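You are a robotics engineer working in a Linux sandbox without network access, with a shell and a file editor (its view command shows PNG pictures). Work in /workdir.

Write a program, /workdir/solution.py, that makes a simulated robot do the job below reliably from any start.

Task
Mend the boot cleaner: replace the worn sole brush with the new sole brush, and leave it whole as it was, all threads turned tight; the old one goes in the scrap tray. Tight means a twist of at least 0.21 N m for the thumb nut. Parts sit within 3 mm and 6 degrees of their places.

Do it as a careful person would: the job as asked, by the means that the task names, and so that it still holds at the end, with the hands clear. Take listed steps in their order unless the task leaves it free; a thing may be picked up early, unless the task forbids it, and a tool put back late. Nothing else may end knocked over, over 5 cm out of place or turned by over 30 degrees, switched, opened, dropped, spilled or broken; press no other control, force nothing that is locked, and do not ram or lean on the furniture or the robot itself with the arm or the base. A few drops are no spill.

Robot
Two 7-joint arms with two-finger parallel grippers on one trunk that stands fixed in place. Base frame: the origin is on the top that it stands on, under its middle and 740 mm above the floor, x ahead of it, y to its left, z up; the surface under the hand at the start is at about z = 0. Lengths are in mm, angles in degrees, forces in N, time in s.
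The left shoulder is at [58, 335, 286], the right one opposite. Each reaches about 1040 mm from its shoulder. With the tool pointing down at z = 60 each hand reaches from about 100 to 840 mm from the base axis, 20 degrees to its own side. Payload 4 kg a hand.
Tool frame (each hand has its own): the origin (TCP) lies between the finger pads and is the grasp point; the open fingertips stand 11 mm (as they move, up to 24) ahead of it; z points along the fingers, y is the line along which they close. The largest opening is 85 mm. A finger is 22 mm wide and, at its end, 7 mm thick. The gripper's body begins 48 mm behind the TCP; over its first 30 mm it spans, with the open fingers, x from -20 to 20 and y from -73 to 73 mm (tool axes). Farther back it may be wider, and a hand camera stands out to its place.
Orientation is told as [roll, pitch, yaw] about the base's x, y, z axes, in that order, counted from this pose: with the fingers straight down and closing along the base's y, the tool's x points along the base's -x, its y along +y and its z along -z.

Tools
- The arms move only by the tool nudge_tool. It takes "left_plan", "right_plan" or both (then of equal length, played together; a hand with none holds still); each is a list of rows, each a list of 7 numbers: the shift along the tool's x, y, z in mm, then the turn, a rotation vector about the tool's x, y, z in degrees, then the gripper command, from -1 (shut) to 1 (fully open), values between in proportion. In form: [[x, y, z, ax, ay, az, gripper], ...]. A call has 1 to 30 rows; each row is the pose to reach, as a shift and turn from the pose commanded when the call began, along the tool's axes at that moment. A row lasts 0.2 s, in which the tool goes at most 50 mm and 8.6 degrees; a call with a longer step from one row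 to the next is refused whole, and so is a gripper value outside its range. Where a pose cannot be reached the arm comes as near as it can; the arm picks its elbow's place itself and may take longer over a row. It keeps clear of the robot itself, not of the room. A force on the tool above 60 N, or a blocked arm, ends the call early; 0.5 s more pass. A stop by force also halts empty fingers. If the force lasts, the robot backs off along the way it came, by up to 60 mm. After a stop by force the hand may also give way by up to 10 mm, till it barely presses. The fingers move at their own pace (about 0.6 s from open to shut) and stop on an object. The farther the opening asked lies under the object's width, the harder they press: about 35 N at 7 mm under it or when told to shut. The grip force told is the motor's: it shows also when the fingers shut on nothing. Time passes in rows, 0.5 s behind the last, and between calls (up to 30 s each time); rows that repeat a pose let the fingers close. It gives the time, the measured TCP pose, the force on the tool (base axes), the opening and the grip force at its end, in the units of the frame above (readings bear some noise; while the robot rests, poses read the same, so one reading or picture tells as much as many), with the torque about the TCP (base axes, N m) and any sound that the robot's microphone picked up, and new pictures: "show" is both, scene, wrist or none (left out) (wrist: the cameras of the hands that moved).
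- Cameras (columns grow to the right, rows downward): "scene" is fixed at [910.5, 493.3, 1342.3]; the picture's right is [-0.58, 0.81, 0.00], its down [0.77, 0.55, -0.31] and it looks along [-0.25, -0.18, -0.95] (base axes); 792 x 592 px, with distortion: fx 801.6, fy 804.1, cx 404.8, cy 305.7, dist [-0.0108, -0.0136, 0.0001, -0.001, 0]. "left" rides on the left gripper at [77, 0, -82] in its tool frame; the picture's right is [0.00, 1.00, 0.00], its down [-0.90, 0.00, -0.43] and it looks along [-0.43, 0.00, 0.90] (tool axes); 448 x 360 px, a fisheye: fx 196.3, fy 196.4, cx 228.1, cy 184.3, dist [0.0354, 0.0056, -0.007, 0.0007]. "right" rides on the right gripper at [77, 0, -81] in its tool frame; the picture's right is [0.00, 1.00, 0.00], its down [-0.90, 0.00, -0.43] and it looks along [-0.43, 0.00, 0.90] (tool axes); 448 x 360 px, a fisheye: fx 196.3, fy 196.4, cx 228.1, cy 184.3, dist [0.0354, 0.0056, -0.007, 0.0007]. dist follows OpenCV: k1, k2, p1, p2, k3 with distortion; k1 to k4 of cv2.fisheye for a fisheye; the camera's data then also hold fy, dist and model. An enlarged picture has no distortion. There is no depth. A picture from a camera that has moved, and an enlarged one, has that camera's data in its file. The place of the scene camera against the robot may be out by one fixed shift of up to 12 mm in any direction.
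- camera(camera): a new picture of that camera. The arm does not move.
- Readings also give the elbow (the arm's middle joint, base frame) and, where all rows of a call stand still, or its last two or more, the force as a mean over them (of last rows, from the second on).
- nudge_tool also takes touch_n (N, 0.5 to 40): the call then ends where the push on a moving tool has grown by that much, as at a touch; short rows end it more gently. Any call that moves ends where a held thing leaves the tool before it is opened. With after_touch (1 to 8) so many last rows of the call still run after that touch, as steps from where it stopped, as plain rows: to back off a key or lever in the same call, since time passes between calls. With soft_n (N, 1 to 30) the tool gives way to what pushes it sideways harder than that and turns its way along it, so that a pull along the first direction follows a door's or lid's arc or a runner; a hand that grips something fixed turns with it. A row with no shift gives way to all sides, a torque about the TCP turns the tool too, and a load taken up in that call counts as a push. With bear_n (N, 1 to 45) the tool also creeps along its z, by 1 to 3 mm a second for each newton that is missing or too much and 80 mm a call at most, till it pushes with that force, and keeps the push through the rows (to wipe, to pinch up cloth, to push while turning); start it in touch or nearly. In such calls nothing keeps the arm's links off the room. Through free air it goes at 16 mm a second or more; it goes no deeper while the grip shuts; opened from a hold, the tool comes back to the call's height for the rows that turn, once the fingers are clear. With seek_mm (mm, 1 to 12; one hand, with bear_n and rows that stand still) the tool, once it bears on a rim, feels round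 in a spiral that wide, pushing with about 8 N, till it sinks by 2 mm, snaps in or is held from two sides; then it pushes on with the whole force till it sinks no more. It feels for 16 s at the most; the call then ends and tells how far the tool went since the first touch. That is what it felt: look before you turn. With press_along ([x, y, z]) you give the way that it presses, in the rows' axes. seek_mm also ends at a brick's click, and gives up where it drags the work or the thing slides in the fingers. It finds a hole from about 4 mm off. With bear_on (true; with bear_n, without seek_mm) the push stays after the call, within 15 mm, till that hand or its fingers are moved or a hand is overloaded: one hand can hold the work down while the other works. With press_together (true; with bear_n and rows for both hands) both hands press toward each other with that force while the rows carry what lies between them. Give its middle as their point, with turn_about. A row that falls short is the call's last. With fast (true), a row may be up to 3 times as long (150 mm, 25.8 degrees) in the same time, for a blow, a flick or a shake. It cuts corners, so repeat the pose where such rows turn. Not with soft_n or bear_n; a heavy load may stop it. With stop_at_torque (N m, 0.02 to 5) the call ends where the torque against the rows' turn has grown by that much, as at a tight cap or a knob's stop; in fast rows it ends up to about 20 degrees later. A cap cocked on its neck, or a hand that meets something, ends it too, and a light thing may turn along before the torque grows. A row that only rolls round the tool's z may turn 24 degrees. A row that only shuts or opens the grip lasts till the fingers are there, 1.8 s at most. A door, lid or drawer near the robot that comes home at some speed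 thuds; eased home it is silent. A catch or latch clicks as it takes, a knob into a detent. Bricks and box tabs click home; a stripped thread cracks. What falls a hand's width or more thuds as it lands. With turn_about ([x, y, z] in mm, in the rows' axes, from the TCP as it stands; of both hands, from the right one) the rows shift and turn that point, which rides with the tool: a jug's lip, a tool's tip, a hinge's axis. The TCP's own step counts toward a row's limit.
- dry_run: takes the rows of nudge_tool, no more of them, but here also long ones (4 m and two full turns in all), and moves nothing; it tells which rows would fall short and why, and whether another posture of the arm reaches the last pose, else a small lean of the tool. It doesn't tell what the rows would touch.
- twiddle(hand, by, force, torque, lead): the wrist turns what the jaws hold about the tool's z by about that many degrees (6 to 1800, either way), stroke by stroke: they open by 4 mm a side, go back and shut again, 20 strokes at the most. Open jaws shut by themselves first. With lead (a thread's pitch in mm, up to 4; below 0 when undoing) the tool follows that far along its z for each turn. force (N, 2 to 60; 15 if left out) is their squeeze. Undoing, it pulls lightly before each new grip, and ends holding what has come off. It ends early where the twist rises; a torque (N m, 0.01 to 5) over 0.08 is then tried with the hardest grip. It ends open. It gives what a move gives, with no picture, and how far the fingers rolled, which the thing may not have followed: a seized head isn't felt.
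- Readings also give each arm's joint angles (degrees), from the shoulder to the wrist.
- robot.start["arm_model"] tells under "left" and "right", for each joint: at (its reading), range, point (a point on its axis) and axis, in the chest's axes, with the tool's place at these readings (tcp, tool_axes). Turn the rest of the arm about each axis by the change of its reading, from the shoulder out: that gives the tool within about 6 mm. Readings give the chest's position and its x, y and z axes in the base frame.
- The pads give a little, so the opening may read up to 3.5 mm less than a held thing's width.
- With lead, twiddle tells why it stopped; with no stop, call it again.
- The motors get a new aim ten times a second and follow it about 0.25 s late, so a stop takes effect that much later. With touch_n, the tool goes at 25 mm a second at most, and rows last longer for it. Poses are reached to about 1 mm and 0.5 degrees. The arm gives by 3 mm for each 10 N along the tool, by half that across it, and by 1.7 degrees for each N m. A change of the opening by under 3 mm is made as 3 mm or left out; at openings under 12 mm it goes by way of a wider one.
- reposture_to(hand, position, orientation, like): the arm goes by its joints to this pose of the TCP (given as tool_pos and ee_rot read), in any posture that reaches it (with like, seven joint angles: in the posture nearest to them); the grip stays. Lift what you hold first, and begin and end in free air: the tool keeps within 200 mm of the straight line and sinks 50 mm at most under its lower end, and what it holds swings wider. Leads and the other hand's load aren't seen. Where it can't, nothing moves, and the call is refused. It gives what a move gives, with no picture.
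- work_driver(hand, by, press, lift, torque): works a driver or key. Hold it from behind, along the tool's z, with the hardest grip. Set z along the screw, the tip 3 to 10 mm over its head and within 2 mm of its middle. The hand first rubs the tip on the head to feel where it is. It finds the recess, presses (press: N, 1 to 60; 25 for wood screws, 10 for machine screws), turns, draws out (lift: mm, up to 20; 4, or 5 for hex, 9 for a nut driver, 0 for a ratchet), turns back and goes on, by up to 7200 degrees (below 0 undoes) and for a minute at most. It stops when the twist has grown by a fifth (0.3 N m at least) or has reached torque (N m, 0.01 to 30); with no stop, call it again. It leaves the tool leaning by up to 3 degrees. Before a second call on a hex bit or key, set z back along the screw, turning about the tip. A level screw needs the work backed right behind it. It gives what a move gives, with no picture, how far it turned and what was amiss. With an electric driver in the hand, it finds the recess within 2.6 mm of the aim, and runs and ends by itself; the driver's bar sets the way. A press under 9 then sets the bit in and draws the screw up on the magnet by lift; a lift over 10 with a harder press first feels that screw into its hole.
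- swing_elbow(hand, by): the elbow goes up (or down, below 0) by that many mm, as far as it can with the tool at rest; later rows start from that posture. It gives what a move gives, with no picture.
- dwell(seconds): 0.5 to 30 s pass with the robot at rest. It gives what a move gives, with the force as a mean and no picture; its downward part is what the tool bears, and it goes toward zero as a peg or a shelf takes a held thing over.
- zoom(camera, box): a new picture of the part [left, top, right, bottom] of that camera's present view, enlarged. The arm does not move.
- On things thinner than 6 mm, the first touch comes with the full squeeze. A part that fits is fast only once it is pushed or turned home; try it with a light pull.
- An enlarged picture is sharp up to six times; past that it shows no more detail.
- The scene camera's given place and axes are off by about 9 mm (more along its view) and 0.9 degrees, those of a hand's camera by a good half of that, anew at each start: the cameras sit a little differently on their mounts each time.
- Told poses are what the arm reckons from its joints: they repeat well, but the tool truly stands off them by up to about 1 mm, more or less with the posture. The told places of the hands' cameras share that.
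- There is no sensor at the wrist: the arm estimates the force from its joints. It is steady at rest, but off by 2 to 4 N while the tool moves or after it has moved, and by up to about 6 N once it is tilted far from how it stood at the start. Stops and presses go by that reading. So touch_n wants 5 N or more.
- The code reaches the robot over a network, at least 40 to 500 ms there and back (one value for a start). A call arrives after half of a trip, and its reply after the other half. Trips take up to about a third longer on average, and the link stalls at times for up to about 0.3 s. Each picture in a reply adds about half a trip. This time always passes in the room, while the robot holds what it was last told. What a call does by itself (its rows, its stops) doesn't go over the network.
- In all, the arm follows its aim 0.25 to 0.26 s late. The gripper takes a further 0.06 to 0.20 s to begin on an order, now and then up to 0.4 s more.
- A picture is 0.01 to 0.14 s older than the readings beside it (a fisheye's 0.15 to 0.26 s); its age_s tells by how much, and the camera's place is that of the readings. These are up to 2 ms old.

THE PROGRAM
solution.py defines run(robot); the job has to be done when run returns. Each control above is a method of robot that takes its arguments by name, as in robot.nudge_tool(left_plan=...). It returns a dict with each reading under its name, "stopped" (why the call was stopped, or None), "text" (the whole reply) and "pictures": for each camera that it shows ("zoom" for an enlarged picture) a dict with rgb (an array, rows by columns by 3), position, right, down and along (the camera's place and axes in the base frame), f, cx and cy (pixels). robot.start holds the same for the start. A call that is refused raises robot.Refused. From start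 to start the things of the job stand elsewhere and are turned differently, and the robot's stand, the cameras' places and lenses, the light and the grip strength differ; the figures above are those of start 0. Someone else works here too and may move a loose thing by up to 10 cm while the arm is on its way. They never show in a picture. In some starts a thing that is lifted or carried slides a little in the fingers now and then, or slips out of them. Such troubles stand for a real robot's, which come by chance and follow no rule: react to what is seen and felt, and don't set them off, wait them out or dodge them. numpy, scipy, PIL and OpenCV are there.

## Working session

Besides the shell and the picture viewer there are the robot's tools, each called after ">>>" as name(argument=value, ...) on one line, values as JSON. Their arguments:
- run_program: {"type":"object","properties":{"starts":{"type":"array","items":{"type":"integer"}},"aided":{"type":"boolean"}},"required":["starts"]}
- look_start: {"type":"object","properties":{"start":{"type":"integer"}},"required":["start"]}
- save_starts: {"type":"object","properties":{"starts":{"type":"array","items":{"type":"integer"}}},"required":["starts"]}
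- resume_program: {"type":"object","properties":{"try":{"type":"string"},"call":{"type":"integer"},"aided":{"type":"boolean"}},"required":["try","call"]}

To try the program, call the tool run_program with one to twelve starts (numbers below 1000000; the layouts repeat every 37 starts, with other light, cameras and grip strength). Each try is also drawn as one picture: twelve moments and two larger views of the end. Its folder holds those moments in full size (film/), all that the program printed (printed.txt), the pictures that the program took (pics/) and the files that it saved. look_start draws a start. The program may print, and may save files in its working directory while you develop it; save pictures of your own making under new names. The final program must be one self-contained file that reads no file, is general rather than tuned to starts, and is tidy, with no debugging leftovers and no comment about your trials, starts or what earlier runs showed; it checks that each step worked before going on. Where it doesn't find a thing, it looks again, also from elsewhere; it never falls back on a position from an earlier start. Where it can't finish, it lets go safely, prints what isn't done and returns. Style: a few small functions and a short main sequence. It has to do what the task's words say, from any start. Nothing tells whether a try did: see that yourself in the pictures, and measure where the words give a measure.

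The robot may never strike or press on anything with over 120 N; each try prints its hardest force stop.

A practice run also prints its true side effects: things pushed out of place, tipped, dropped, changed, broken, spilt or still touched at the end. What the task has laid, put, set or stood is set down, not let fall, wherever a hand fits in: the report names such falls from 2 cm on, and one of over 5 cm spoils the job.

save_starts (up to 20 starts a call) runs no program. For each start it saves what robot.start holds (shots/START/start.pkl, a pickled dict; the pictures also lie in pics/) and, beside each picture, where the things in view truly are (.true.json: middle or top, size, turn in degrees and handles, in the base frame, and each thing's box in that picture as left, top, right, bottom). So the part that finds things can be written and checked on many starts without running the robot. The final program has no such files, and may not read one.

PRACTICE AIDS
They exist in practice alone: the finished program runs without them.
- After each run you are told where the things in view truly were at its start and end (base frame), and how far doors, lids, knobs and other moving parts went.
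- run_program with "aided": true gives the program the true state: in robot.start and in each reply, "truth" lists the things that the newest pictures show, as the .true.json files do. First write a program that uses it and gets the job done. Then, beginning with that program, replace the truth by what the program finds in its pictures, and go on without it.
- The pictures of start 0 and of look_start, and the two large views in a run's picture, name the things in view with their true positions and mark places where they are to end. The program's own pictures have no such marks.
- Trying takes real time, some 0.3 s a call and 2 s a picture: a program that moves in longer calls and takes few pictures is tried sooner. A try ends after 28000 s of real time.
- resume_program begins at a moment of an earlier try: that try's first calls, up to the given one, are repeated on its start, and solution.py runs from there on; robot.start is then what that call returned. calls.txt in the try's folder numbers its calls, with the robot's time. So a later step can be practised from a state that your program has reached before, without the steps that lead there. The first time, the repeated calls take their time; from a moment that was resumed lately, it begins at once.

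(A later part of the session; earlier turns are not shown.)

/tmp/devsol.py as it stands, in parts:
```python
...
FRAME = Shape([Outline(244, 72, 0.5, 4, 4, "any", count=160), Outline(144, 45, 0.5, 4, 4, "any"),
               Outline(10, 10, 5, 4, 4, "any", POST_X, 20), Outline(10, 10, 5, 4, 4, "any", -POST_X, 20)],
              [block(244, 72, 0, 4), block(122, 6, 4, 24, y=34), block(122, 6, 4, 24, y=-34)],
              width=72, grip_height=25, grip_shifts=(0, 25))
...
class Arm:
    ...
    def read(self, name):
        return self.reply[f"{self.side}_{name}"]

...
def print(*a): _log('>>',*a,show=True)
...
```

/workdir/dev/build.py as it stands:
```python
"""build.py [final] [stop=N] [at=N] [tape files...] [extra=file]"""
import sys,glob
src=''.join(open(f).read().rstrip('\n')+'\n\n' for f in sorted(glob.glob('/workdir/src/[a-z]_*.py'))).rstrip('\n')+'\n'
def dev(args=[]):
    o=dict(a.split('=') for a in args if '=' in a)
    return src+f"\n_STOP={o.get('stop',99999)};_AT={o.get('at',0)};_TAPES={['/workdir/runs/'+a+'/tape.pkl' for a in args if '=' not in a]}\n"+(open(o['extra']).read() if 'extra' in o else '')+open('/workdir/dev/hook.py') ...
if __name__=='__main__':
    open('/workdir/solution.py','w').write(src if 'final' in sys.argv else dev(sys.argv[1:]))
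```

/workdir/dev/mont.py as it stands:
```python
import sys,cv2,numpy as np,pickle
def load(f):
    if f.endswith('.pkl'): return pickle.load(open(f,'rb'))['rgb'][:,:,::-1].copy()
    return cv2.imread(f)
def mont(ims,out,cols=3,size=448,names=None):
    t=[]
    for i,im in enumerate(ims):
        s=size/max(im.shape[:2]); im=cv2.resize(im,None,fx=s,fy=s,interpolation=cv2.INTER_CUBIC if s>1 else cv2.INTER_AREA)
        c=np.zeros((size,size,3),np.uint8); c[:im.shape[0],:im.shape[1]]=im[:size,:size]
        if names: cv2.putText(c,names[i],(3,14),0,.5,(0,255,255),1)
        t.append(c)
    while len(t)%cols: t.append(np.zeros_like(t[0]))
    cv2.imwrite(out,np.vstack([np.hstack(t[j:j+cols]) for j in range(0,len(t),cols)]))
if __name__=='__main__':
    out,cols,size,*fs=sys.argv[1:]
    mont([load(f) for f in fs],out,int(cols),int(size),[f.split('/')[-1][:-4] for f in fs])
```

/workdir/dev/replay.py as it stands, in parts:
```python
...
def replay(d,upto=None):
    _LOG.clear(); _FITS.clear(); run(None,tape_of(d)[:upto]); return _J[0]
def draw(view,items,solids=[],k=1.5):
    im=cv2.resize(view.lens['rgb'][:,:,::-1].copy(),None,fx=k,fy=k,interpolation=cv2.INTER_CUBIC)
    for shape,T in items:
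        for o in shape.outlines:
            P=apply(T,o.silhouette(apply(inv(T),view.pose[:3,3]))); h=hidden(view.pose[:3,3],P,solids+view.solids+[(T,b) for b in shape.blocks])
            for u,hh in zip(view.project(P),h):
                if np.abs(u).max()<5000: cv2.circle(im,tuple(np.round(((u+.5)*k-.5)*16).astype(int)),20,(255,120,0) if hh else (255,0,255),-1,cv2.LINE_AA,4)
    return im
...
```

View /tmp/m.png

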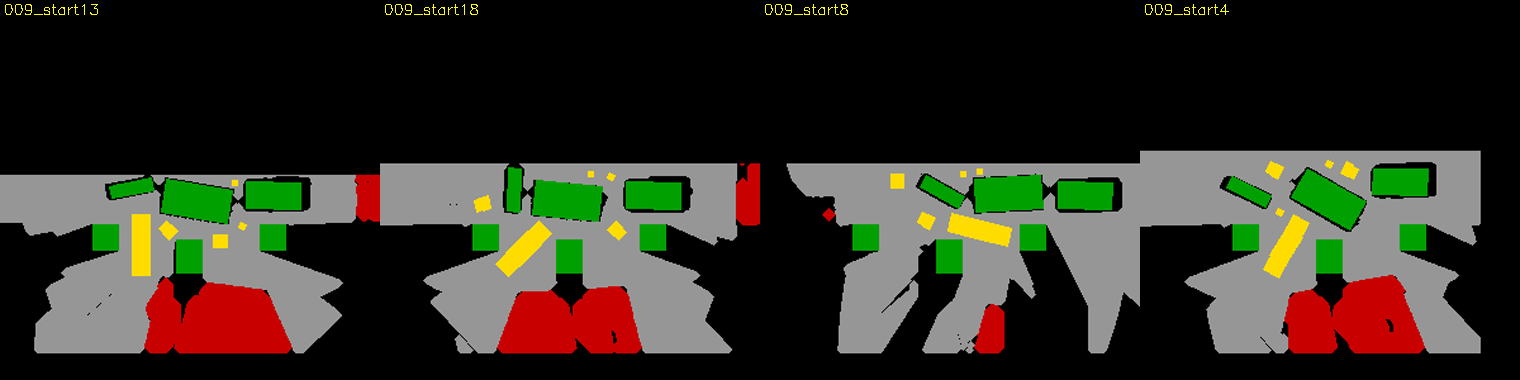

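>>> run_program(starts=[0,37,1,2,9,18], aided=true)

```text
start 0: the program ran to its end; ended at 696 s after 302 calls; force stops 0; side effects: bs keeper is still touched; picture: runs/010_start0/film.png
truly, at the start (base frame, mm): boot cleaner base middle [478.0, 276.0, 62.0], turned 166.0 degrees; keeper frame middle [478.0, 276.0, 42.0], turned 166.0 degrees; new sole brush middle [220.0, 238.0, 20.0], turned 136.0 degrees; side brush middle [564.0, 254.0, 71.0], turned 166.0 degrees; side brush middle [393.0, 297.0, 71.0], turned -14.0 degrees; thumb nut middle [575.0, 251.0, 117.0], turned 166.0 degrees; thumb nut middle [381.0, 300.0, 117.0], turned 166.0 degrees; worn sole brush middle [478.0, 276.0, 34.0], turned 166.0 degrees; scrap top [780.0, 275.0, 4.0], turned 180.0 degrees; leaflet middle [459.0, -228.0, 133.0], turned 165.0 degrees
truly, at the end (base frame, mm): boot cleaner base middle [478.0, 275.0, 62.0], turned 166.0 degrees; keeper frame middle [478.0, 275.0, 144.0], turned 165.0 degrees; new sole brush middle [478.0, 275.0, 34.0], turned -14.0 degrees; side brush middle [358.0, 22.0, 38.0], turned 134.0 degrees; side brush middle [675.0, 135.0, 38.0], turned -16.0 degrees; thumb nut middle [515.0, -1.0, 8.0], turned 139.0 degrees; thumb nut middle [290.0, 89.0, 8.0], turned 131.0 degrees; worn sole brush middle [778.0, 275.0, 24.0], turned 180.0 degrees; scrap top [780.0, 275.0, 4.0], turned 180.0 degrees; scrap tray middle [780.0, 275.0, 15.0], turned 180.0 degrees
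>> the new sole brush did not come down on its place; trying again
>> the new sole brush did not come down on its place; trying again
>> the keeper frame did not come down on its place; trying again
>> the keeper frame did not come down on its place; trying again
>> the keeper frame did not come down on its place; trying again
>> the keeper frame did not come down on its place; trying again
>> the keeper frame did not come down on its place; trying again
>> the keeper frame did not come down on its place; trying again
>> the keeper frame did not come down on its place; trying again
>> the keeper frame did not come down on its place; trying again
>> Not done: the keeper frame could not be put in its place.
calls 302 time 696.2 cpu 16

start 37: the program ran to its end; ended at 470 s after 179 calls; force stops 0; side effects: bs keeper is still touched; picture: runs/010_start37/film.png
truly, at the start (base frame, mm): boot cleaner base middle [478.0, 276.0, 62.0], turned 166.0 degrees; keeper frame middle [478.0, 276.0, 42.0], turned 166.0 degrees; new sole brush middle [220.0, 238.0, 20.0], turned 137.0 degrees; side brush middle [564.0, 254.0, 71.0], turned 166.0 degrees; side brush middle [393.0, 297.0, 71.0], turned -14.0 degrees; thumb nut middle [575.0, 251.0, 117.0], turned 166.0 degrees; thumb nut middle [381.0, 300.0, 117.0], turned 166.0 degrees; worn sole brush middle [478.0, 276.0, 34.0], turned 166.0 degrees; scrap top [780.0, 275.0, 4.0], turned 180.0 degrees; leaflet middle [459.0, -227.0, 133.0], turned 165.0 degrees
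truly, at the end (base frame, mm): boot cleaner base middle [478.0, 276.0, 62.0], turned 166.0 degrees; keeper frame middle [473.0, 113.0, 23.0], turned 165.0 degrees; new sole brush middle [220.0, 238.0, 20.0], turned 137.0 degrees; side brush middle [281.0, 71.0, 38.0], turned 135.0 degrees; side brush middle [674.0, 143.0, 38.0], turned -16.0 degrees; thumb nut middle [514.0, 3.0, 8.0], turned 127.0 degrees; thumb nut middle [368.0, 28.0, 8.0], turned 105.0 degrees; worn sole brush middle [478.0, 276.0, 34.0], turned 166.0 degrees; scrap top [780.0, 275.0, 4.0], turned 180.0 degrees; leaflet middle [459.0, -227.0, 133.0], turned 165.0 degrees; scrap tray middle [780.0, 275.0, 15.0], turned 180.0 degrees
>> the keeper frame did not come down on its place; trying again
>> the keeper frame did not come down on its place; trying again
>> the keeper frame did not come down on its place; trying again
>> the keeper frame did not come down on its place; trying again
>> the keeper frame did not come down on its place; trying again
>> the keeper frame did not come down on its place; trying again
>> the keeper frame did not come down on its place; trying again
>> the keeper frame did not come down on its place; trying again
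>> Not done: the keeper frame could not be put in its place.
calls 179 time 469.5 cpu 13

start 1: the program ran to its end; ended at 614 s after 281 calls; force stops 0; side effects: bs keeper is still touched; picture: runs/010_start1/film.png
truly, at the start (base frame, mm): boot cleaner base middle [209.0, -38.0, 62.0], turned 95.0 degrees; keeper frame middle [209.0, -38.0, 42.0], turned 95.0 degrees; new sole brush middle [216.0, 288.0, 20.0], turned -20.0 degrees; side brush middle [217.0, -125.0, 71.0], turned 95.0 degrees; side brush middle [201.0, 50.0, 71.0], turned -85.0 degrees; thumb nut middle [218.0, -137.0, 117.0], turned 95.0 degrees; thumb nut middle [200.0, 62.0, 117.0], turned 95.0 degrees; worn sole brush middle [209.0, -38.0, 34.0], turned 95.0 degrees; scrap top [275.0, -380.0, 4.0], turned 90.0 degrees; scrap tray middle [275.0, -380.0, 15.0], turned 90.0 degrees
truly, at the end (base frame, mm): boot cleaner base middle [209.0, -38.0, 62.0], turned 95.0 degrees; keeper frame middle [207.0, -34.0, 144.0], turned 95.0 degrees; new sole brush middle [209.0, -37.0, 34.0], turned -85.0 degrees; side brush middle [337.0, -207.0, 38.0], turned 75.0 degrees; side brush middle [76.0, -131.0, 38.0], turned -90.0 degrees; thumb nut middle [335.0, 199.0, 8.0], turned 155.0 degrees; thumb nut middle [171.0, -238.0, 8.0], turned 64.0 degrees; worn sole brush middle [276.0, -380.0, 24.0], turned 90.0 degrees; scrap top [275.0, -380.0, 4.0], turned 90.0 degrees; scrap tray middle [275.0, -380.0, 15.0], turned 90.0 degrees; leaflet middle [-181.0, -12.0, 133.0], turned 87.0 degrees
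>> the new sole brush did not come down on its place; trying again
>> the keeper frame did not come down on its place; trying again
>> the keeper frame did not come down on its place; trying again
>> the keeper frame did not come down on its place; trying again
>> the keeper frame did not come down on its place; trying again
>> the keeper frame did not come down on its place; trying again
>> the keeper frame did not come down on its place; trying again
>> the keeper frame did not come down on its place; trying again
>> the keeper frame did not come down on its place; trying again
>> Not done: the keeper frame could not be put in its place.
calls 281 time 613.5 cpu 15

start 2: the program ran to its end; ended at 654 s after 277 calls; force stops 0; side effects: bs keeper is still touched; picture: runs/010_start2/film.png
truly, at the start (base frame, mm): boot cleaner base middle [544.0, 64.0, 62.0], turned -150.0 degrees; keeper frame middle [544.0, 64.0, 42.0], turned -150.0 degrees; new sole brush middle [278.0, 220.0, 20.0], turned 176.0 degrees; side brush middle [620.0, 108.0, 71.0], turned -150.0 degrees; side brush middle [467.0, 20.0, 71.0], turned 30.0 degrees; thumb nut middle [631.0, 114.0, 117.0], turned -150.0 degrees; thumb nut middle [457.0, 14.0, 117.0], turned -150.0 degrees; worn sole brush middle [544.0, 64.0, 34.0], turned -150.0 degrees; scrap top [780.0, 275.0, 4.0], turned 180.0 degrees; leaflet middle [350.0, -246.0, 133.0], turned 166.0 degrees
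truly, at the end (base frame, mm): boot cleaner base middle [544.0, 64.0, 62.0], turned -150.0 degrees; keeper frame middle [546.0, 66.0, 141.0], turned -150.0 degrees; new sole brush middle [543.0, 64.0, 34.0], turned -150.0 degrees; side brush middle [468.0, 196.0, 38.0], turned 165.0 degrees; side brush middle [586.0, 254.0, 38.0], turned 15.0 degrees; thumb nut middle [379.0, 126.0, 8.0], turned -143.0 degrees; thumb nut middle [336.0, 36.0, 8.0], turned -171.0 degrees; worn sole brush middle [783.0, 274.0, 24.0], turned 179.0 degrees; scrap top [780.0, 275.0, 4.0], turned 180.0 degrees; scrap tray middle [780.0, 275.0, 15.0], turned 180.0 degrees; leaflet middle [350.0, -246.0, 133.0], turned 166.0 degrees
>> the keeper frame did not come down on its place; trying again
>> the keeper frame did not come down on its place; trying again
>> the keeper frame did not come down on its place; trying again
>> the keeper frame did not come down on its place; trying again
>> the keeper frame did not come down on its place; trying again
>> the keeper frame did not come down on its place; trying again
>> the keeper frame did not come down on its place; trying again
>> the keeper frame did not come down on its place; trying again
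>> Not done: the keeper frame could not be put in its place.
calls 277 time 653.9 cpu 16

start 9: the program ran to its end; ended at 691 s after 293 calls; force stops 0; side effects: bs keeper is still touched; picture: runs/010_start9/film.png
truly, at the start (base frame, mm): boot cleaner base middle [210.0, 40.0, 62.0], turned 22.0 degrees; keeper frame middle [210.0, 40.0, 42.0], turned 22.0 degrees; new sole brush middle [326.0, 284.0, 20.0], turned -134.0 degrees; side brush middle [128.0, 7.0, 71.0], turned 22.0 degrees; side brush middle [292.0, 73.0, 71.0], turned -158.0 degrees; thumb nut middle [118.0, 2.0, 117.0], turned 22.0 degrees; thumb nut middle [303.0, 77.0, 117.0], turned 22.0 degrees; worn sole brush middle [210.0, 40.0, 34.0], turned 22.0 degrees; scrap top [375.0, -280.0, 4.0], turned 90.0 degrees; scrap tray middle [375.0, -280.0, 15.0], turned 90.0 degrees
truly, at the end (base frame, mm): boot cleaner base middle [210.0, 40.0, 62.0], turned 22.0 degrees; keeper frame middle [212.0, 42.0, 143.0], turned 22.0 degrees; new sole brush middle [210.0, 40.0, 34.0], turned -158.0 degrees; side brush middle [362.0, -51.0, 38.0], turned 35.0 degrees; side brush middle [257.0, -102.0, 38.0], turned -134.0 degrees; thumb nut middle [442.0, -14.0, 8.0], turned -31.0 degrees; thumb nut middle [405.0, 90.0, 8.0], turned 23.0 degrees; worn sole brush middle [371.0, -282.0, 24.0], turned 90.0 degrees; scrap top [375.0, -280.0, 4.0], turned 90.0 degrees; scrap tray middle [375.0, -280.0, 15.0], turned 90.0 degrees; leaflet middle [-180.0, 92.0, 133.0], turned 89.0 degrees
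>> the new sole brush did not come down on its place; trying again
>> the new sole brush did not come down on its place; trying again
>> the new sole brush did not come down on its place; trying again
>> the new sole brush did not come down on its place; trying again
>> the fingers missed the keeper frame; trying again
>> the keeper frame did not come down on its place; trying again
>> the keeper frame did not come down on its place; trying again
>> the keeper frame did not come down on its place; trying again
>> the keeper frame did not come down on its place; trying again
>> the keeper frame did not come down on its place; trying again
>> the keeper frame did not come down on its place; trying again
>> the keeper frame did not come down on its place; trying again
>> Not done: the keeper frame could not be put in its place.
calls 293 time 691.3 cpu 16

start 18: the program ran to its end; ended at 498 s after 199 calls; force stops 0; side effects: bs keeper is still touched; picture: runs/010_start18/film.png
truly, at the start (base frame, mm): boot cleaner base middle [204.0, 8.0, 62.0], turned 84.0 degrees; keeper frame middle [204.0, 8.0, 42.0], turned 84.0 degrees; new sole brush middle [249.0, 213.0, 20.0], turned 176.0 degrees; side brush middle [195.0, -79.0, 71.0], turned 84.0 degrees; side brush middle [213.0, 96.0, 71.0], turned -96.0 degrees; thumb nut middle [194.0, -91.0, 117.0], turned 84.0 degrees; thumb nut middle [214.0, 108.0, 117.0], turned 84.0 degrees; worn sole brush middle [204.0, 8.0, 34.0], turned 84.0 degrees; scrap top [225.0, -330.0, 4.0], turned 90.0 degrees; scrap tray middle [225.0, -330.0, 15.0], turned 90.0 degrees
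truly, at the end (base frame, mm): boot cleaner base middle [204.0, 8.0, 62.0], turned 84.0 degrees; keeper frame middle [13.0, 181.0, 22.0], turned 135.0 degrees; new sole brush middle [249.0, 213.0, 20.0], turned 176.0 degrees; side brush middle [189.0, 342.0, 38.0], turned 105.0 degrees; side brush middle [81.0, -190.0, 38.0], turned -135.0 degrees; thumb nut middle [310.0, -69.0, 8.0], turned 88.0 degrees; thumb nut middle [302.0, -170.0, 8.0], turned 27.0 degrees; worn sole brush middle [204.0, 8.0, 34.0], turned 84.0 degrees; scrap top [225.0, -330.0, 4.0], turned 90.0 degrees; leaflet middle [-235.0, -10.0, 133.0], turned 92.0 degrees
>> the keeper frame did not come down on its place; trying again
>> the keeper frame did not come down on its place; trying again
>> the keeper frame did not come down on its place; trying again
>> the keeper frame did not come down on its place; trying again
>> the keeper frame did not come down on its place; trying again
>> the keeper frame did not come down on its place; trying again
>> the keeper frame did not come down on its place; trying again
>> the keeper frame did not come down on its place; trying again
>> Not done: the keeper frame could not be put in its place.
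calls 199 time 497.4 cpu 13
```

```bash
cd /workdir; cat > dev/lg.sh <<'E'
#!/bin/bash
# lg.sh run from to : log lines between calls
awk -v a=$2 -v b=$3 '/^  #/{n=substr($1,2)+0} n>=a&&n<=b' /workdir/runs/$1/log.txt | grep -v '^  #[0-9]* zoom' | sed -e "s/'touch_n': //; s/The call was stopped//; s/  */ /g; s/\[ /[/g" | cut -c1-${4:-170}
E
chmod +x dev/lg.sh; grep -n "^move\|^undo" runs/010_start2/log.txt | head -20; dev/lg.sh 010_start2 40 58; echo ....; dev/lg.sh 010_start2 122 215
```

```text
27:undo thumb nut
57:move thumb nut
79:undo thumb nut
109:move thumb nut
132:move side brush
154:move side brush
177:move keeper frame
199:move worn sole brush scrap tray
225:move new sole brush base
269:move keeper frame base
 #40 l 19 t161.6 p[630.3 114.5 143.6] r[0.2 0.4 -74.6] F[-0.3 3.5 -0.5] Tz-0.09 o29.2/43.9 q3,7 -98,-92 
 #41 l 19 t167.1 p[630.2 112.8 143.7] r[-0.2 -0.1 33. ] F[-1.6 1. 0.6] Tz0.17 o44.0/0.0 q3,7 -138,148 
 #42 l 19 t172.6 p[630. 114.4 143.9] r[0.1 0.3 -74.3] F[-1.6 2.4 -0.3] Tz0.24 o30.0/43.6 q3,7 -97,-91 
 #43 l 19 t178.0 p[630.2 113.3 144.4] r[-0.2 -0.2 33.1] F[-2.8 -0.7 0.3] Tz0.07 o44.0/0.0 q3,7 -134,149 
 #44 l 19 t183.9 p[630.1 114.6 144.7] r[0. 0.1 -74.7] F[0.3 0.9 -0.6] Tz0.11 o29.2/43.1 q3,7 -97,-91 
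 #45 l 19 t189.6 p[630.2 113. 145.1] r[-0.1 -0.2 33. ] F[-2.5 -0.3 0.3] Tz0.02 o44.3/0.1 q3,7 -139,147 
 #46 l 1 t191.1 p[630.3 113.1 145.2] r[-0.1 -0.1 33. ] F[-2.8 -0.2 0.5] Tz0.11 o48.3/0.0 q3,7 -139,147 
 #47 l 2 t192.3 p[629.7 112.7 175.4] r[-0.2 -0.2 33. ] F[-0.7 -1.1 -0.5] Tz0.16 o48.3/0.1 q3,7 -138,146 
move thumb nut
pick thumb nut
locate base
 #48 l 20 t197.3 p[629.9 112.7 214.1] r[0. 0. 149.7] F[-2.8 0.3 0.5] Tz-0.05 o54.3/0.1 q3,7 -118,35 
 #49 l swing_elbow {'by': 200} t199.8 p[630.1 112.8 214.3] r[0. 0. 149.6] F[-2. -0.7 -0.1] Tz0.11 o54.3/0.1 q3,7 -161,19 ['left hand out of reach, approached as far as th
 fit#50 BASE [543.6 63.2 0. 29.8 0. 0. ] d[0.1 -0.2 0. 0. 0. 0. ] share 0.91
 #51 l 6 t202.2 p[630.3 112.9 165.5] r[0. 0. 149.6] F[-3.6 -0.2 -0.8] Tz0.02 o54.3/0.0 q3,7 -152,24 
 #52 l 1 {6.0} t203.8 p[629.8 113.1 143.9] r[0. 0. 149.6] F[-0.8 0.6 0. ] Tz0.32 o54.3/0.1 q3,7 -148,27 
 #53 l 1 t205.2 p[629.7 113.7 144.7] r[-0.1 0. 149.6] F[0.1 1.6 0.6] Tz0.03 o30.0/43.7 q3,7 -148,27 
 #54 l 5 {7} t207.0 p[630.1 113.3 151.7] r[0. 0. 149.6] F[-0.1 -0.5 -0.9] Tz0.09 o30.0/44.3 q3,7 -144,28 
 #55 l 1 {12} t208.0 p[630.1 113.7 158.3] r[0. 0. 149.6] F[0. -0.5 -0.1] Tz0.08 o30.0/43.8 q3,7 -144,28 
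place thumb nut
 #56 l 13 t211.5 p[379.9 125.9 53.5] r[0. -0.1 135.2] F[-0.1 -1.3 -0.3] Tz0.08 o30.0/43.5 q3,7 -149,47 
 fit#57 NUT [380.3 124.4 26.5 172.4 -0.1 -0.1] d[0.5 0.7 0. 0. 0. -22.8] share 0.96
 hold change [-1.3 0.8 0. -0. 0. -22.8] now [-1.3 0.8 -27. 37.2 0. 0. ]
 #58 l 3 t213.3 p[378.7 126.6 53.4] r[0.1 0. 157.8] F[-1.8 0.2 -0.9] Tz-0.01 o30.0/44.2 q3,7 -144,29 
....
 #122 l swing_elbow {'by': 200} t400.6 p[454. 14.4 169.9] r[0. 0.2 -150.4] F[-2.7 -0.9 -0.3] Tz0.0 o74.5/0.1 q3,7 -157,-54 ['left hand out of reach, approached as far as 
 fit#123 BASE [544.2 64.1 0. 29.5 0. 0. ] d[-0.6 -0.4 -0. -0. 0. -0.1] share 0.90
 #124 l 6 t402.9 p[456.6 15.3 136.3] r[0. 0.2 -150.4] F[-2.1 -0.9 -0.3] Tz0.19 o74.5/0.1 q3,7 -150,-48 
 #125 l 1 {6.0} t405.1 p[457. 15.6 99.8] r[0. 0.2 -150.4] F[-3.8 -1.3 -1.4] Tz0.12 o74.5/0.2 q3,7 -151,-46 
 #126 l 1 t406.4 p[457.1 15.2 99.8] r[0.1 0.2 -150.4] F[-2.5 -2.7 -1.3] Tz0.18 o50.0/43.5 q3,7 -151,-46 
 #127 l 5 {7} t408.2 p[456.8 15.2 107.9] r[0.1 0.2 -150.4] F[-1.7 0. -1.8] Tz0.17 o50.0/43.5 q3,7 -150,-46 
 #128 l 2 {12} t412.5 p[456.4 15.6 197.2] r[0. 0.2 -150.4] F[-3. -1.2 -2.9] Tz0.08 o50.0/44.0 q3,7 -148,-50 
place side brush
 #129 l 13 t415.9 p[575.4 250.7 81.1] r[0. 0.2 -164.8] F[-0.5 0.9 -1.9] Tz-0.01 o50.0/43.7 q3,7 -144,3 
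 #130 l swing_elbow {'by': 200} t418.0 p[575. 250.3 81.6] r[0. 0.2 -164.9] F[-2.6 -0.5 -1.3] Tz0.2 o50.0/44.2 q3,7 -175,-18 ['left hand out of reach, approached as far as
 fit#131 SIDE_BRUSH [571.8 249.1 15.6 14.7 -0.2 0. ] d[-1.6 -0.3 0. -0. 0. -0.4] share 0.38
 hold change [0. 0. 0. 0. 0. 0.] now [-0. -0. -66. -180. 0. 0.]
 #132 l 1 t419.3 p[574.9 250.2 81.5] r[0. 0.2 -164.9] F[-2.6 -0.5 -1.3] Tz0.21 o50.0/43.9 q3,7 -175,-18 
 #133 l 1 {6.0} t420.5 p[574.6 250.1 70.6] r[0. 0.1 -164.9] F[-2.4 -1.3 -1.4] Tz0.21 o50.0/43.6 q3,7 -174,-17 
 #134 l 7 {6.0} t422.8 p[575.7 250.9 66. ] r[0. 0.2 -164.8] F[-2.6 -1.1 -0.9] Tz0.2 o50.0/43.9 q3,7 -164,-9 ["stopped in row 7 (left hand): the force on the tool changed 
 #135 l 1 t423.9 p[574.9 250.4 65.9] r[0. 0.2 -164.8] F[-1.5 -1.1 -1.2] Tz0.14 o68.3/0.1 q3,7 -164,-9 
 #136 l 2 t425.1 p[575. 250.6 95.5] r[0.1 0.3 -164.9] F[-1.2 -0.1 0.2] Tz0.17 o68.3/0.0 q3,7 -156,-5 
move keeper frame
pick keeper frame
locate base
 #137 l 10 t427.8 p[542.6 63.8 184.8] r[0. 0.1 -151. ] F[-1.2 -1.3 0.5] Tz0.11 o85.3/0.1 q3,7 -139,-36 
 #138 l swing_elbow {'by': 200} t429.9 p[542.8 64.1 184.8] r[0. 0.1 -151. ] F[-2.3 -1.7 -0.2] Tz0.15 o85.3/0.0 q3,7 -171,-51 ['left hand out of reach, approached as far a
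 fit#139 BASE [544.1 64. 0. 29.6 0. 0. ] d[-0.1 -0. 0. -0. 0. 0.1] share 0.91
 #140 l 7 t432.5 p[543. 63.5 77. ] r[0.1 0. -150.5] F[-1.8 -2.5 0.4] Tz0.21 o85.3/0.0 q3,7 -152,-38 
 #141 l 1 {6.0} t434.2 p[542.7 63.1 55.2] r[0.1 0. -150.5] F[0.5 -2.5 0.4] Tz0.13 o85.3/0.1 q3,7 -150,-35 
 #142 l 1 t435.4 p[542.8 63.4 55.2] r[0.1 0. -150.5] F[0.2 -1.8 0.4] Tz0.09 o72.1/43.6 q3,7 -150,-35 
 #143 l 5 {7} t437.2 p[542.6 63.9 62.2] r[0.1 0. -150.5] F[-0.8 -0.9 -1. ] Tz0.12 o72.1/44.1 q3,7 -150,-35 
 #144 l 3 {12} t441.6 p[542.2 63.9 156.3] r[0.1 0. -150.5] F[-1.1 -2. -1.5] Tz0.18 o72.1/44.2 q3,7 -146,-38 
place keeper frame
 #145 l 11 t444.8 p[633.9 -66.8 41.6] r[0.3 0. -150.5] F[-1.6 -2. 0.4] Tz0.17 o72.1/43.6 q3,7 -150,-52 
 fit#146 FRAME [634.4 -65.2 16.6 29.4 -0. -0.3] d[0.2 1.3 0. 0. 0. -0.1] share 0.67
 hold change [-1.2 -1.3 0. -0. -0. -0.1] now [-1.2 -1.3 -25. 179.9 0. 0. ]
 #147 l 1 t446.1 p[632.9 -67.4 39.9] r[0. 0. -150.] F[-2.9 -1.3 -1. ] Tz0.28 o72.1/43.8 q3,7 -150,-53 
 #148 l 1 {6.0} t447.3 p[632.9 -66.9 28.4] r[0. 0. -150.] F[-1.1 -0.5 0.1] Tz0.21 o72.1/44.3 q3,7 -150,-53 
 #149 l 7 {6.0} t449.5 p[633.3 -67.4 25.2] r[0. 0. -150.] F[-3.9 -2.3 1.1] Tz0.17 o72.1/43.2 q3,7 -150,-53 ["stopped in row 7 (left hand): the force on the tool changed b
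 #150 l 1 t450.7 p[633.5 -67.5 25.4] r[0. 0. -150.] F[-3.5 -2.2 2.5] Tz0.14 o85.3/0.0 q3,7 -150,-53 
 #151 l 2 t452.0 p[632.7 -67.4 55.6] r[0.1 0. -150. ] F[-1.4 -1.5 -0.4] Tz0.13 o85.3/0.0 q3,7 -149,-53 
move worn sole brush scrap tray
pick worn sole brush
locate base
 #152 l 9 t454.6 p[512.9 47.1 168.5] r[-0.1 0.1 -150.4] F[-1.1 -1.5 1.1] Tz0.12 o74.5/0.0 q3,7 -140,-38 
 #153 l swing_elbow {'by': 200} t456.8 p[513.1 47.2 168.5] r[-0.1 0.1 -150.4] F[-0.5 -1.6 1.2] Tz0.13 o74.5/0.0 q3,7 -176,-57 ['left hand out of reach, approached as far 
 fit#154 BASE [543.8 63.9 0. 29.6 0. -0. ] d[-0.3 -0. 0. -0. 0. -0. ] share 0.88
 #155 l 7 t459.4 p[513. 47. 82.] r[-0.1 0.1 -150.4] F[-2.6 0.2 1.7] Tz0.03 o74.5/0.0 q3,7 -160,-45 
 #156 l 1 {6.0} t461.8 p[512.8 47.5 38.3] r[-0.1 0.1 -150.4] F[-2.7 -2.1 0.6] Tz0.17 o74.5/0.0 q3,7 -154,-39 
 #157 l 1 t463.0 p[512.8 47. 38.7] r[-0.1 0.1 -150.4] F[-3. -1.2 -0.1] Tz0.1 o50.0/43.7 q3,7 -154,-39 
 #158 l 5 {7} t464.8 p[512.7 47.1 46.1] r[-0.1 0. -150.4] F[-1.3 0.2 -1.8] Tz0.1 o50.0/43.8 q3,7 -150,-37 
 #159 l 3 {12} t469.9 p[512.7 47.2 155.8] r[-0.1 0. -150.4] F[-1.2 -0.6 -0.4] Tz0.1 o50.0/43.8 q3,7 -146,-40 
place worn sole brush scrap tray
locate scrap tray
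 #160 l 13 t473.4 p[747.5 193.6 78.6] r[0. 0. 179.9] F[-1.8 -0.8 0.7] Tz0.02 o50.0/43.9 q3,7 -143,1 
 fit#161 TRAY [781.6 275.7 0. -0.5 0. -0. ] d[1.1 1.2 0. -0. 0. -0.5] share 0.98
 #162 l 7 t475.9 p[747. 275.9 68.4] r[0.2 0. 179.3] F[-0.6 -2.5 -0.1] Tz0.26 o50.0/43.6 q3,7 -141,11 
 fit#163 WORN_BRUSH [781.8 276.5 43.4 -0.8 -0. -0.2] d[-0.3 1.1 -0. -0. -0. -0.1] share 0.47
 hold change [0.3 -1.2 -0. 0. 0. -0.1] now [-34.7 -1.1 -25. 179.9 -0. -0. ]
 #164 l 1 t477.3 p[747.4 275. 69.4] r[0.2 0.1 179.3] F[0.3 -1.4 -0.3] Tz0.14 o50.0/43.5 q3,7 -141,11 
 #165 l 1 {6.0} t479.5 p[747.5 274.7 35. ] r[0.1 0.7 179.4] F[-2. -2.2 3.3] Tz0.1 o50.0/43.6 q3,7 -141,12 
 #166 l 7 {6.0} t481.8 p[747.6 274.1 29.2] r[0.1 0.3 179.3] F[-2.4 -2.1 0.9] Tz0.36 o50.0/43.4 q3,7 -141,12 ["stopped in row 7 (left hand): the force on the tool changed 
 #167 l 1 t483.0 p[747.2 275.1 28.6] r[0.2 0.3 179.3] F[-1.2 -1.5 0.5] Tz0.19 o68.0/0.1 q3,7 -141,12 
 #168 l 2 t484.1 p[747.4 274.8 58.5] r[0.1 0.3 179.3] F[-0.6 -0.8 0.1] Tz0.25 o68.0/0.0 q3,7 -140,12 
move new sole brush base
 #169 l 4 t485.9 p[748.1 274.2 223.7] r[-0.1 0.1 179.3] F[-2.5 0.1 0.3] Tz0.32 o68.0/0.1 q3,7 -138,1 
 #170 l 18 t490.5 p[392.1 329. 661.6] r[0. 39.7 -179.8] F[0.7 -1.9 -0.1] Tz0.35 o68.0/0.0 q3,7 -150,-17 
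 #171 r 6 t492.4 p[419.3 -330.4 480.7] r[-0.2 0. 180. ] F[1.5 0.2 -0.3] Tz-0.04 o85.3/0.0 q3,7 24,4 
 #172 r 21 t497.4 p[548.4 -18.5 389.1] r[-0.2 0.2 -40.4] F[2.3 0.7 -0.8] Tz-0.09 o85.3/0.1 q3,7 -3,106 
 #173 r 4 t498.9 p[547.8 23.2 380.3] r[0.1 0.3 -26.1] F[3.2 0.4 -0.3] Tz-0.16 o85.3/0.1 q3,7 -5,117 
 #175 r 8 t501.8 p[521.5 18.6 220.3] r[0.1 0.3 -26.1] F[0.2 0.1 0.3] Tz-0.23 o85.3/0.1 q3,7 -5,115 
 #177 r 20 t506.9 p[575.3 25.5 220. ] r[-0.1 -0.1 -141.1] F[2.5 -1. -0.4] Tz-0.16 o85.3/0.1 q3,7 20,12 
 #179 r 20 t512.1 p[526.8 132.3 220.4] r[-0.1 0. 103.9] F[1.9 0.2 -0.3] Tz-0.12 o85.3/0.1 q3,7 39,-109 
 fit#180 BASE [540.3 60.6 -4.1 29.5 -0.1 0.3] d[-0.6 0. -4.1 0.3 -0.1 -0.1] share 1.00
 fit#180 BASE [540.7 61. -4.2 29.5 0. 0.8] d[0. 0.2 -4.2 0.8 0. -0.1] share 1.00
 fit#180 BASE [542. 68.5 -2.7 29.5 0.2 0.2] d[1.9 0.8 -2.7 0.2 0.2 -0.1] share 1.00
 fit#180 BASE [547.1 63.3 -4.8 29.5 -0.2 -0.6] d[-0. -0.6 -4.8 -0.6 -0.2 -0.1] share 1.00
 calib [2.69, 3.84, -2.66, 0.14, 0.34, -0.34] [543.2 64.1 0. 29.9 0. 0. ] 0.27
pick new sole brush
locate new sole brush
 #181 r 14 t516.4 p[263.1 223. 156.4] r[0.1 -0.1 174.9] F[2.9 0.6 -0.8] Tz-0.23 o74.5/0.0 q3,7 28,-61 
 fit#182 NEW_BRUSH [277.8 219.2 0. -3.8 -0. 0. ] d[1.2 0.3 0. 0. -0. -0.8] share 0.68
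 #183 r 7 t518.9 p[262.9 221. 69. ] r[0.1 -0.2 175.9] F[1.7 1.1 -1.2] Tz-0.16 o74.5/0.0 q3,7 25,-58 
 #184 r 1 {6.0} t521.4 p[262.9 221.3 25.6] r[0.2 -0.2 175.9] F[0.7 -1. -0.3] Tz-0.17 o74.5/0.1 q3,7 23,-58 
 #185 r 1 t522.8 p[262.9 221.4 26. ] r[0.2 -0.2 175.9] F[0.7 -0.2 1.3] Tz-0.17 o50.0/44.3 q3,7 23,-58 
 #186 r 4 {7} t524.3 p[262.9 221.4 34.5] r[0.1 -0.2 175.9] F[1.2 1.1 -2.7] Tz-0.23 o50.0/44.0 q3,7 24,-58 
 #187 r 1 {12} t525.4 p[263.2 221.3 41. ] r[0.2 -0.2 175.8] F[0.7 -0.8 -1.2] Tz-0.13 o50.0/44.1 q3,7 24,-58 
place new sole brush base
locate base
 #188 r 17 t529.5 p[580. -29.8 166.3] r[-0.1 0.3 -150.3] F[-0.1 1.4 -2.4] Tz-0.21 o50.0/43.6 q3,7 18,8 
 #190 r 9 t532.6 p[480. 143.7 166.4] r[-0.1 0.3 -150.3] F[2. 0.8 -2.1] Tz-0.17 o50.0/43.4 q3,7 18,-11 
 fit#191 BASE [543.4 64.3 0. 29.9 0. 0. ] d[-0.5 -1.2 0. -0. -0. 0. ] share 0.75
 #192 r 7 t535.3 p[530.6 56.8 159.8] r[-0.1 -0.3 -150.2] F[2.3 0.6 -0.4] Tz-0.07 o50.0/43.5 q3,7 18,-1 
 fit#193 NEW_BRUSH [543.6 64.5 134.7 29.9 0.3 0.1] d[-0.8 0.1 0. 0. -0. 0.1] share 0.55
 hold change [-0.2 -0.1 0. -0. 0. 0.1] now [-15.2 -0.1 -25. -179.9 -0. 0. ]
 #194 r 1 t536.7 p[530.6 57. 160. ] r[-0.2 -0.2 -150.2] F[2.4 1. -0.6] Tz-0.09 o50.0/43.8 q3,7 18,-1 
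 #195 r 3 {6.0} t542.1 p[530. 57.7 43.1] r[-0.1 -0.3 -150.2] F[2.4 1.4 -0.7] Tz-0.12 o50.0/43.9 q3,7 17,1 
 #196 r 7 {6.0} t544.1 p[530.4 57.7 40.1] r[0.1 0. -150.2] F[0.6 0. -0.9] Tz-0.08 o50.0/43.9 q3,7 17,1 ["stopped in row 6 (right hand): the force on the tool changed by a
 #197 r 1 t545.3 p[529.7 57.5 40.3] r[0. 0. -150.2] F[1.8 -0.1 -1. ] Tz-0.14 o68.0/0.0 q3,7 17,1 
 #198 r 2 t546.5 p[530.6 56.4 70. ] r[0.1 0.1 -150.2] F[1.1 -0.8 -1.5] Tz-0.1 o68.0/0.0 q3,7 17,0 
move keeper frame base
pick keeper frame
locate keeper frame
 #199 r 9 t549.0 p[634.5 -66.2 154.5] r[-0.2 0. -150.3] F[0.6 1.7 -1.3] Tz-0.17 o85.3/0.0 q3,7 17,13 
 fit#200 FRAME [633.3 -68.3 0. 30.3 0. 0. ] d[-0.3 -0.2 0. 0. 0. 0.3] share 0.54
 #201 r 7 t551.6 p[632.9 -69.4 46.3] r[-0.2 -0.2 -149.7] F[2.1 -0.8 -0.7] Tz-0.2 o85.3/0.0 q3,7 16,15 
 #202 r 1 {6.0} t553.2 p[632.6 -69.4 24.4] r[-0.2 -0.2 -149.7] F[0.2 0.3 0. ] Tz-0.02 o85.3/0.0 q3,7 16,16 
 #203 r 1 t555.4 p[632.9 -69.1 25. ] r[-0.2 -0.1 -149.8] F[1.5 0.5 4.1] Tz-0.04 o72.1/43.6 q3,7 16,16 
 #204 r 5 {7} t557.9 p[633.3 -68.6 32.9] r[-0.2 -0.1 -149.7] F[3.2 1.4 -2.4] Tz-0.1 o72.1/43.8 q3,7 16,15 
 #205 r 1 {12} t558.9 p[632.3 -69.5 40.2] r[-0.2 -0.1 -149.7] F[0.7 -0.8 -3. ] Tz-0.18 o72.1/43.6 q3,7 16,15 
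place keeper frame base
locate base
 #206 r 8 t561.2 p[592.8 -23.8 166.3] r[-0.2 0. -150.2] F[2.8 0.4 -2.2] Tz-0.12 o72.1/43.4 q3,7 17,8 
 #208 r 9 t564.2 p[493.8 150.2 166.4] r[-0.2 0. -150.2] F[1.2 1. -2.2] Tz-0.16 o72.1/43.7 q3,7 17,-11 
 fit#209 BASE [543.2 64.6 0. 29.9 0. -0. ] d[-0.8 -1. 0. -0. -0. -0.1] share 0.82
 #210 r 7 t566.8 p[543.3 63.6 159.9] r[-0.2 0. -150.2] F[2.3 1.3 -1.4] Tz0.0 o72.1/43.6 q3,7 17,-2 
 fit#211 FRAME [539.7 60.7 134.9 30.3 -0. 0.2] d[-1.6 -0.9 0. 0. -0. 0.5] share 0.41
 hold change [0. 0. 0. 0. 0. 0.] now [-0. -0. -25. -180. 0. 0.]
 #212 r 1 t568.2 p[543.3 63.5 160.5] r[-0.2 0. -150.2] F[2.4 1.1 -1.4] Tz0.01 o72.1/43.6 q3,7 17,-2 
 #213 r 3 {6.0} t569.9 p[543.4 63.5 148.4] r[-0.2 0.1 -150.2] F[1.9 1.3 -0.6] Tz-0.23 o72.1/43.6 q3,7 18,-1 ["stopped in row 1 (right hand): the force on the tool changed
 #214 r 1 {15} t571.0 p[542.4 64.6 155.9] r[-0.2 -0.1 -150.2] F[1.6 -0.7 -0.9] Tz-0.21 o72.1/43.9 q3,7 18,-1 
>> the keeper frame did not come down on its place; trying again
place keeper frame base
locate base
 #215 r 7 t573.1 p[593. -22.8 165.8] r[-0.2 0. -150.2] F[1.1 0. -2.4] Tz-0.17 o72.1/43.5 q3,7 17,8 
```

```bash
cd /workdir; cat > /tmp/t6.py <<'E'
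exec(open('/workdir/dev/replay.py').read())
ims,names=[],[]
for d in sys.argv[1:]:
    replay(d); k=0
    for n,views,shape,T,R,solids,share in _FITS:
        if shape is FRAME and k<3:
            k+=1; ims.append(draw(views[0],[(shape,R)],solids)); names.append(f'{d} #{n} {share:.2f}')
mont(ims,'/tmp/m.png',3,560,names)
E
python3 /tmp/t6.py 010_start2 010_start0 010_start37 >/dev/null; dev/lg.sh 010_start37 128 150 200; python3 - <<'E'
import pickle,numpy as np
np.set_printoptions(precision=0,suppress=True,linewidth=200)
for d in ('010_start2','010_start1'):
    t=pickle.load(open(f'/workdir/runs/{d}/tape.pkl','rb'))
    for n in list(range(19,31))+list(range(44,52)):
        r=t[n][2]
        if 'left_elbow' in r: print(n,t[n][0][:5],np.array(r['left_joint angles']),np.array(r['left_elbow']))
E
```

```text
 #128 l 12 t401.6 p[476.4 278.4 185. ] r[0.1 0. 166.4] F[-0.5 -0.5 0.6] Tz0.02 o85.1/0.0 q3,7 -7,4 
 fit#129 BASE [479.7 277.6 -0. 166.3 0. 0. ] d[0.4 0. 0. 0. 0. 0. ] share 0.99
 #130 l 7 t404.2 p[478.9 277.6 76.9] r[0.1 0. 166.4] F[0.2 0.7 1.2] Tz-0.03 o85.1/0.1 q3,7 -6,2 
 #131 l 1 {6.0} t405.9 p[479.3 277.8 54.7] r[0.1 0. 166.4] F[0.1 -1.9 0.9] Tz0.04 o85.1/0.0 q3,7 -6,2 
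 #132 l 1 t407.3 p[479. 277.8 54.9] r[0.1 0.1 166.3] F[-0.3 -1. 0.7] Tz-0.03 o72.0/34.0 q3,7 -6,2 
 #133 l 5 {7} t409.2 p[478.9 277.7 62.1] r[0.1 0. 166.3] F[-0.3 -0.3 -2.7] Tz-0.23 o72.0/34.3 q3,7 -6,2 
 #134 l 3 {12} t413.7 p[478.8 278.1 156. ] r[0.1 0. 166.4] F[0.1 0.9 -2.7] Tz-0.21 o72.0/33.7 q3,7 -7,3 
place keeper frame
 #135 l 11 t416.7 p[469.4 115.2 40.2] r[0.1 0.1 165.1] F[-0.5 0.1 -1.3] Tz-0.14 o72.0/33.5 q3,7 -6,-19 
 fit#136 FRAME [473.7 115.5 15.2 165. 0.1 0.1] d[-1.1 -1.5 -0. 0. 0. -0.1] share 0.40
 hold change [0. 0. 0. 0. 0. 0.] now [0. 0. -25. 0. 0. 0.]
 #137 l 1 t418.1 p[469.1 115.6 40.3] r[0.1 0. 165.1] F[-0.4 -0.3 -1.8] Tz-0.15 o72.0/33.6 q3,7 -6,-19 
 #138 l 1 {6.0} t419.4 p[469.5 115.2 30.4] r[0. 0. 165.1] F[-1. 0.5 1.5] Tz-0.02 o72.0/34.0 q3,7 -6,-19 
 #139 l 7 {6.0} t420.9 p[469.9 115.4 30.3] r[0.1 0. 165.1] F[-1.1 -0.2 1.1] Tz-0.02 o72.0/34.0 q3,7 -6,-19 ["stopped in row 3 (left hand): the force on the tool changed by as much as was asked; the co
 #140 l 1 {15} t422.1 p[469.6 115.5 39.8] r[0.1 0. 165.1] F[-1.2 0.7 -3.1] Tz-0.2 o72.0/34.3 q3,7 -6,-19 
>> the keeper frame did not come down on its place; trying again
place keeper frame
 #141 l 5 t423.9 p[469.8 115.5 39.7] r[0.1 0. 165.1] F[-1.3 0.6 -3.2] Tz-0.19 o72.0/34.0 q3,7 -6,-19 
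 fit#142 FRAME [469.2 116. 14.7 165.4 -0. 0.1] d[0.7 -0.4 -0. 0. -0. 0.3] share 0.52
 hold change [0.7 -0.4 -0. 0. -0. 0.3] now [0.7 -0.4 -25. 0.3 -0. 0. ]
 #143 l 1 t425.4 p[470.7 114.1 40.2] r[0.1 -0.1 164.6] F[0.2 -0.3 -1.5] Tz-0.25 o72.0/34.2 q3,7 -6,-18 
 #144 l 1 {6.0} t426.6 p[470.6 113.8 30.2] r[0.1 -0.1 164.6] F[-0.3 -0.1 1.2] Tz0.06 o72.0/33.9 q3,7 -6,-18 
 #145 l 7 {6.0} t428.0 p[470.8 114. 30.5] r[0.1 0. 164.6] F[-0.2 -1.3 -1.9] Tz-0.13 o72.0/33.5 q3,7 -6,-18 ["stopped in row 3 (left hand): the force on the tool changed by as much as was asked; the co
 #146 l 1 {15} t429.2 p[469.8 115. 39.7] r[0.1 0. 164.6] F[-0.4 -0.8 -4.3] Tz-0.22 o72.0/33.6 q3,7 -6,-18 
>> the keeper frame did not come down on its place; trying again
place keeper frame
 #147 l 5 t431.1 p[469.9 114.8 39.6] r[0.1 0. 164.6] F[-0.5 -0.8 -4.3] Tz-0.23 o72.0/34.0 q3,7 -6,-18 
 fit#148 FRAME [469. 115.6 14.6 164.9 -0. 0.1] d[1.3 -0.1 -0. 0. -0. 0. ] share 0.53
 hold change [0.3 -0.1 -0. 0. -0. 0. ] now [1.1 -0.5 -25. 0.3 -0. 0. ]
 #149 l 1 t432.5 p[468.7 114.8 40.1] r[0.1 0. 164.6] F[-0.8 0. -3.4] Tz-0.16 o72.0/33.7 q3,7 -6,-18 
 #150 l 1 {6.0} t433.7 p[469.3 114.7 30.1] r[0.1 0. 164.6] F[0.7 -0.4 1.6] Tz-0.02 o72.0/33.9 q3,7 -6,-18 
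19 nudge [-145.  -44. -148.   61.  -22.   80.  137.] [291. 144. 585.]
21 nudge [-141.  -54. -125.   54.  -41.   88.   23.] [316. 102. 531.]
22 swing [-156.  -46. -168.   55.   -9.   80.    7.] [331. 191. 576.]
24 nudge [-147.  -51. -147.   60.  -26.   76.  144.] [327. 138. 549.]
25 nudge [-147.  -52. -147.   62.  -27.   73.  144.] [331. 133. 541.]
26 nudge [-134.  -69.  -98.   61.  -68.   94.  -91.] [326.  38. 431.]
27 nudge [-143.  -55. -136.   62.  -36.   76.  149.] [325. 108. 526.]
28 nudge [-134.  -69.  -98.   61.  -68.   94.  -91.] [326.  38. 433.]
29 nudge [-143.  -54. -138.   62.  -34.   75.  148.] [325. 112. 530.]
30 nudge [-134.  -69.  -97.   61.  -68.   94.  -91.] [325.  37. 430.]
44 nudge [-134.  -68.  -97.   60.  -68.   95.  -91.] [326.  39. 435.]
45 nudge [-144.  -53. -139.   61.  -33.   76.  147.] [325. 117. 534.]
46 nudge [-144.  -53. -139.   61.  -33.   76.  147.] [325. 117. 534.]
47 nudge [-144.  -52. -138.   59.  -32.   80.  146.] [320. 121. 543.]
48 nudge [-139.  -56. -118.   54.  -47.   92.   35.] [316.  91. 519.]
49 swing [-154.  -46. -161.   54.  -14.   81.   19.] [327. 178. 574.]
51 nudge [-149.  -50. -152.   60.  -22.   76.   24.] [329. 150. 556.]
19 nudge [ 60.   6.  -3. 120.   0.  54.  -0.] [ 89. 292. 704.]
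21 nudge [ 45.  13. -20. 124.   7.  43. 119.] [129. 268. 696.]
22 nudge [ 48.  16. -17. 127.   8.  38. 118.] [139. 250. 691.]
23 nudge [116.  28.  74. 129. -37.  49. -82.] [-21. 144. 654.]
24 nudge [ 20.  24. -54. 126.  28.  43.  95.] [218. 281. 673.]
25 nudge [112.  23.  65. 128. -30.  45. -90.] [  5. 168. 670.]
26 nudge [ 17.  26. -58. 125.  32.  45.  92.] [233. 285. 667.]
27 nudge [112.  23.  64. 128. -30.  45. -91.] [  6. 170. 671.]
28 nudge [ 17.  25. -58. 126.  31.  45.  92.] [230. 286. 668.]
29 nudge [112.  23.  65. 128. -30.  45. -91.] [  5. 171. 672.]
30 nudge [ 15.  27. -62. 125.  34.  46.  89.] [242. 289. 663.]
44 nudge [ 10.  23. -67. 122.  27.  52.  96.] [216. 312. 677.]
45 nudge [ 28.   9. -38. 118.   7.  55. -15.] [117. 307. 702.]
46 nudge [ 28.   9. -38. 118.   7.  55. -15.] [117. 307. 702.]
48 nudge [ 32.  15. -36. 123.  12.  46. -21.] [151. 281. 694.]
49 nudge [ 34.  17. -34. 125.  15.  42. -24.] [165. 267. 689.]
50 nudge [ 34.  17. -35. 125.  15.  41. -24.] [165. 268. 689.]
51 nudge [ 33.  16. -35. 124.  14.  43. -22.] [159. 273. 691.]
```

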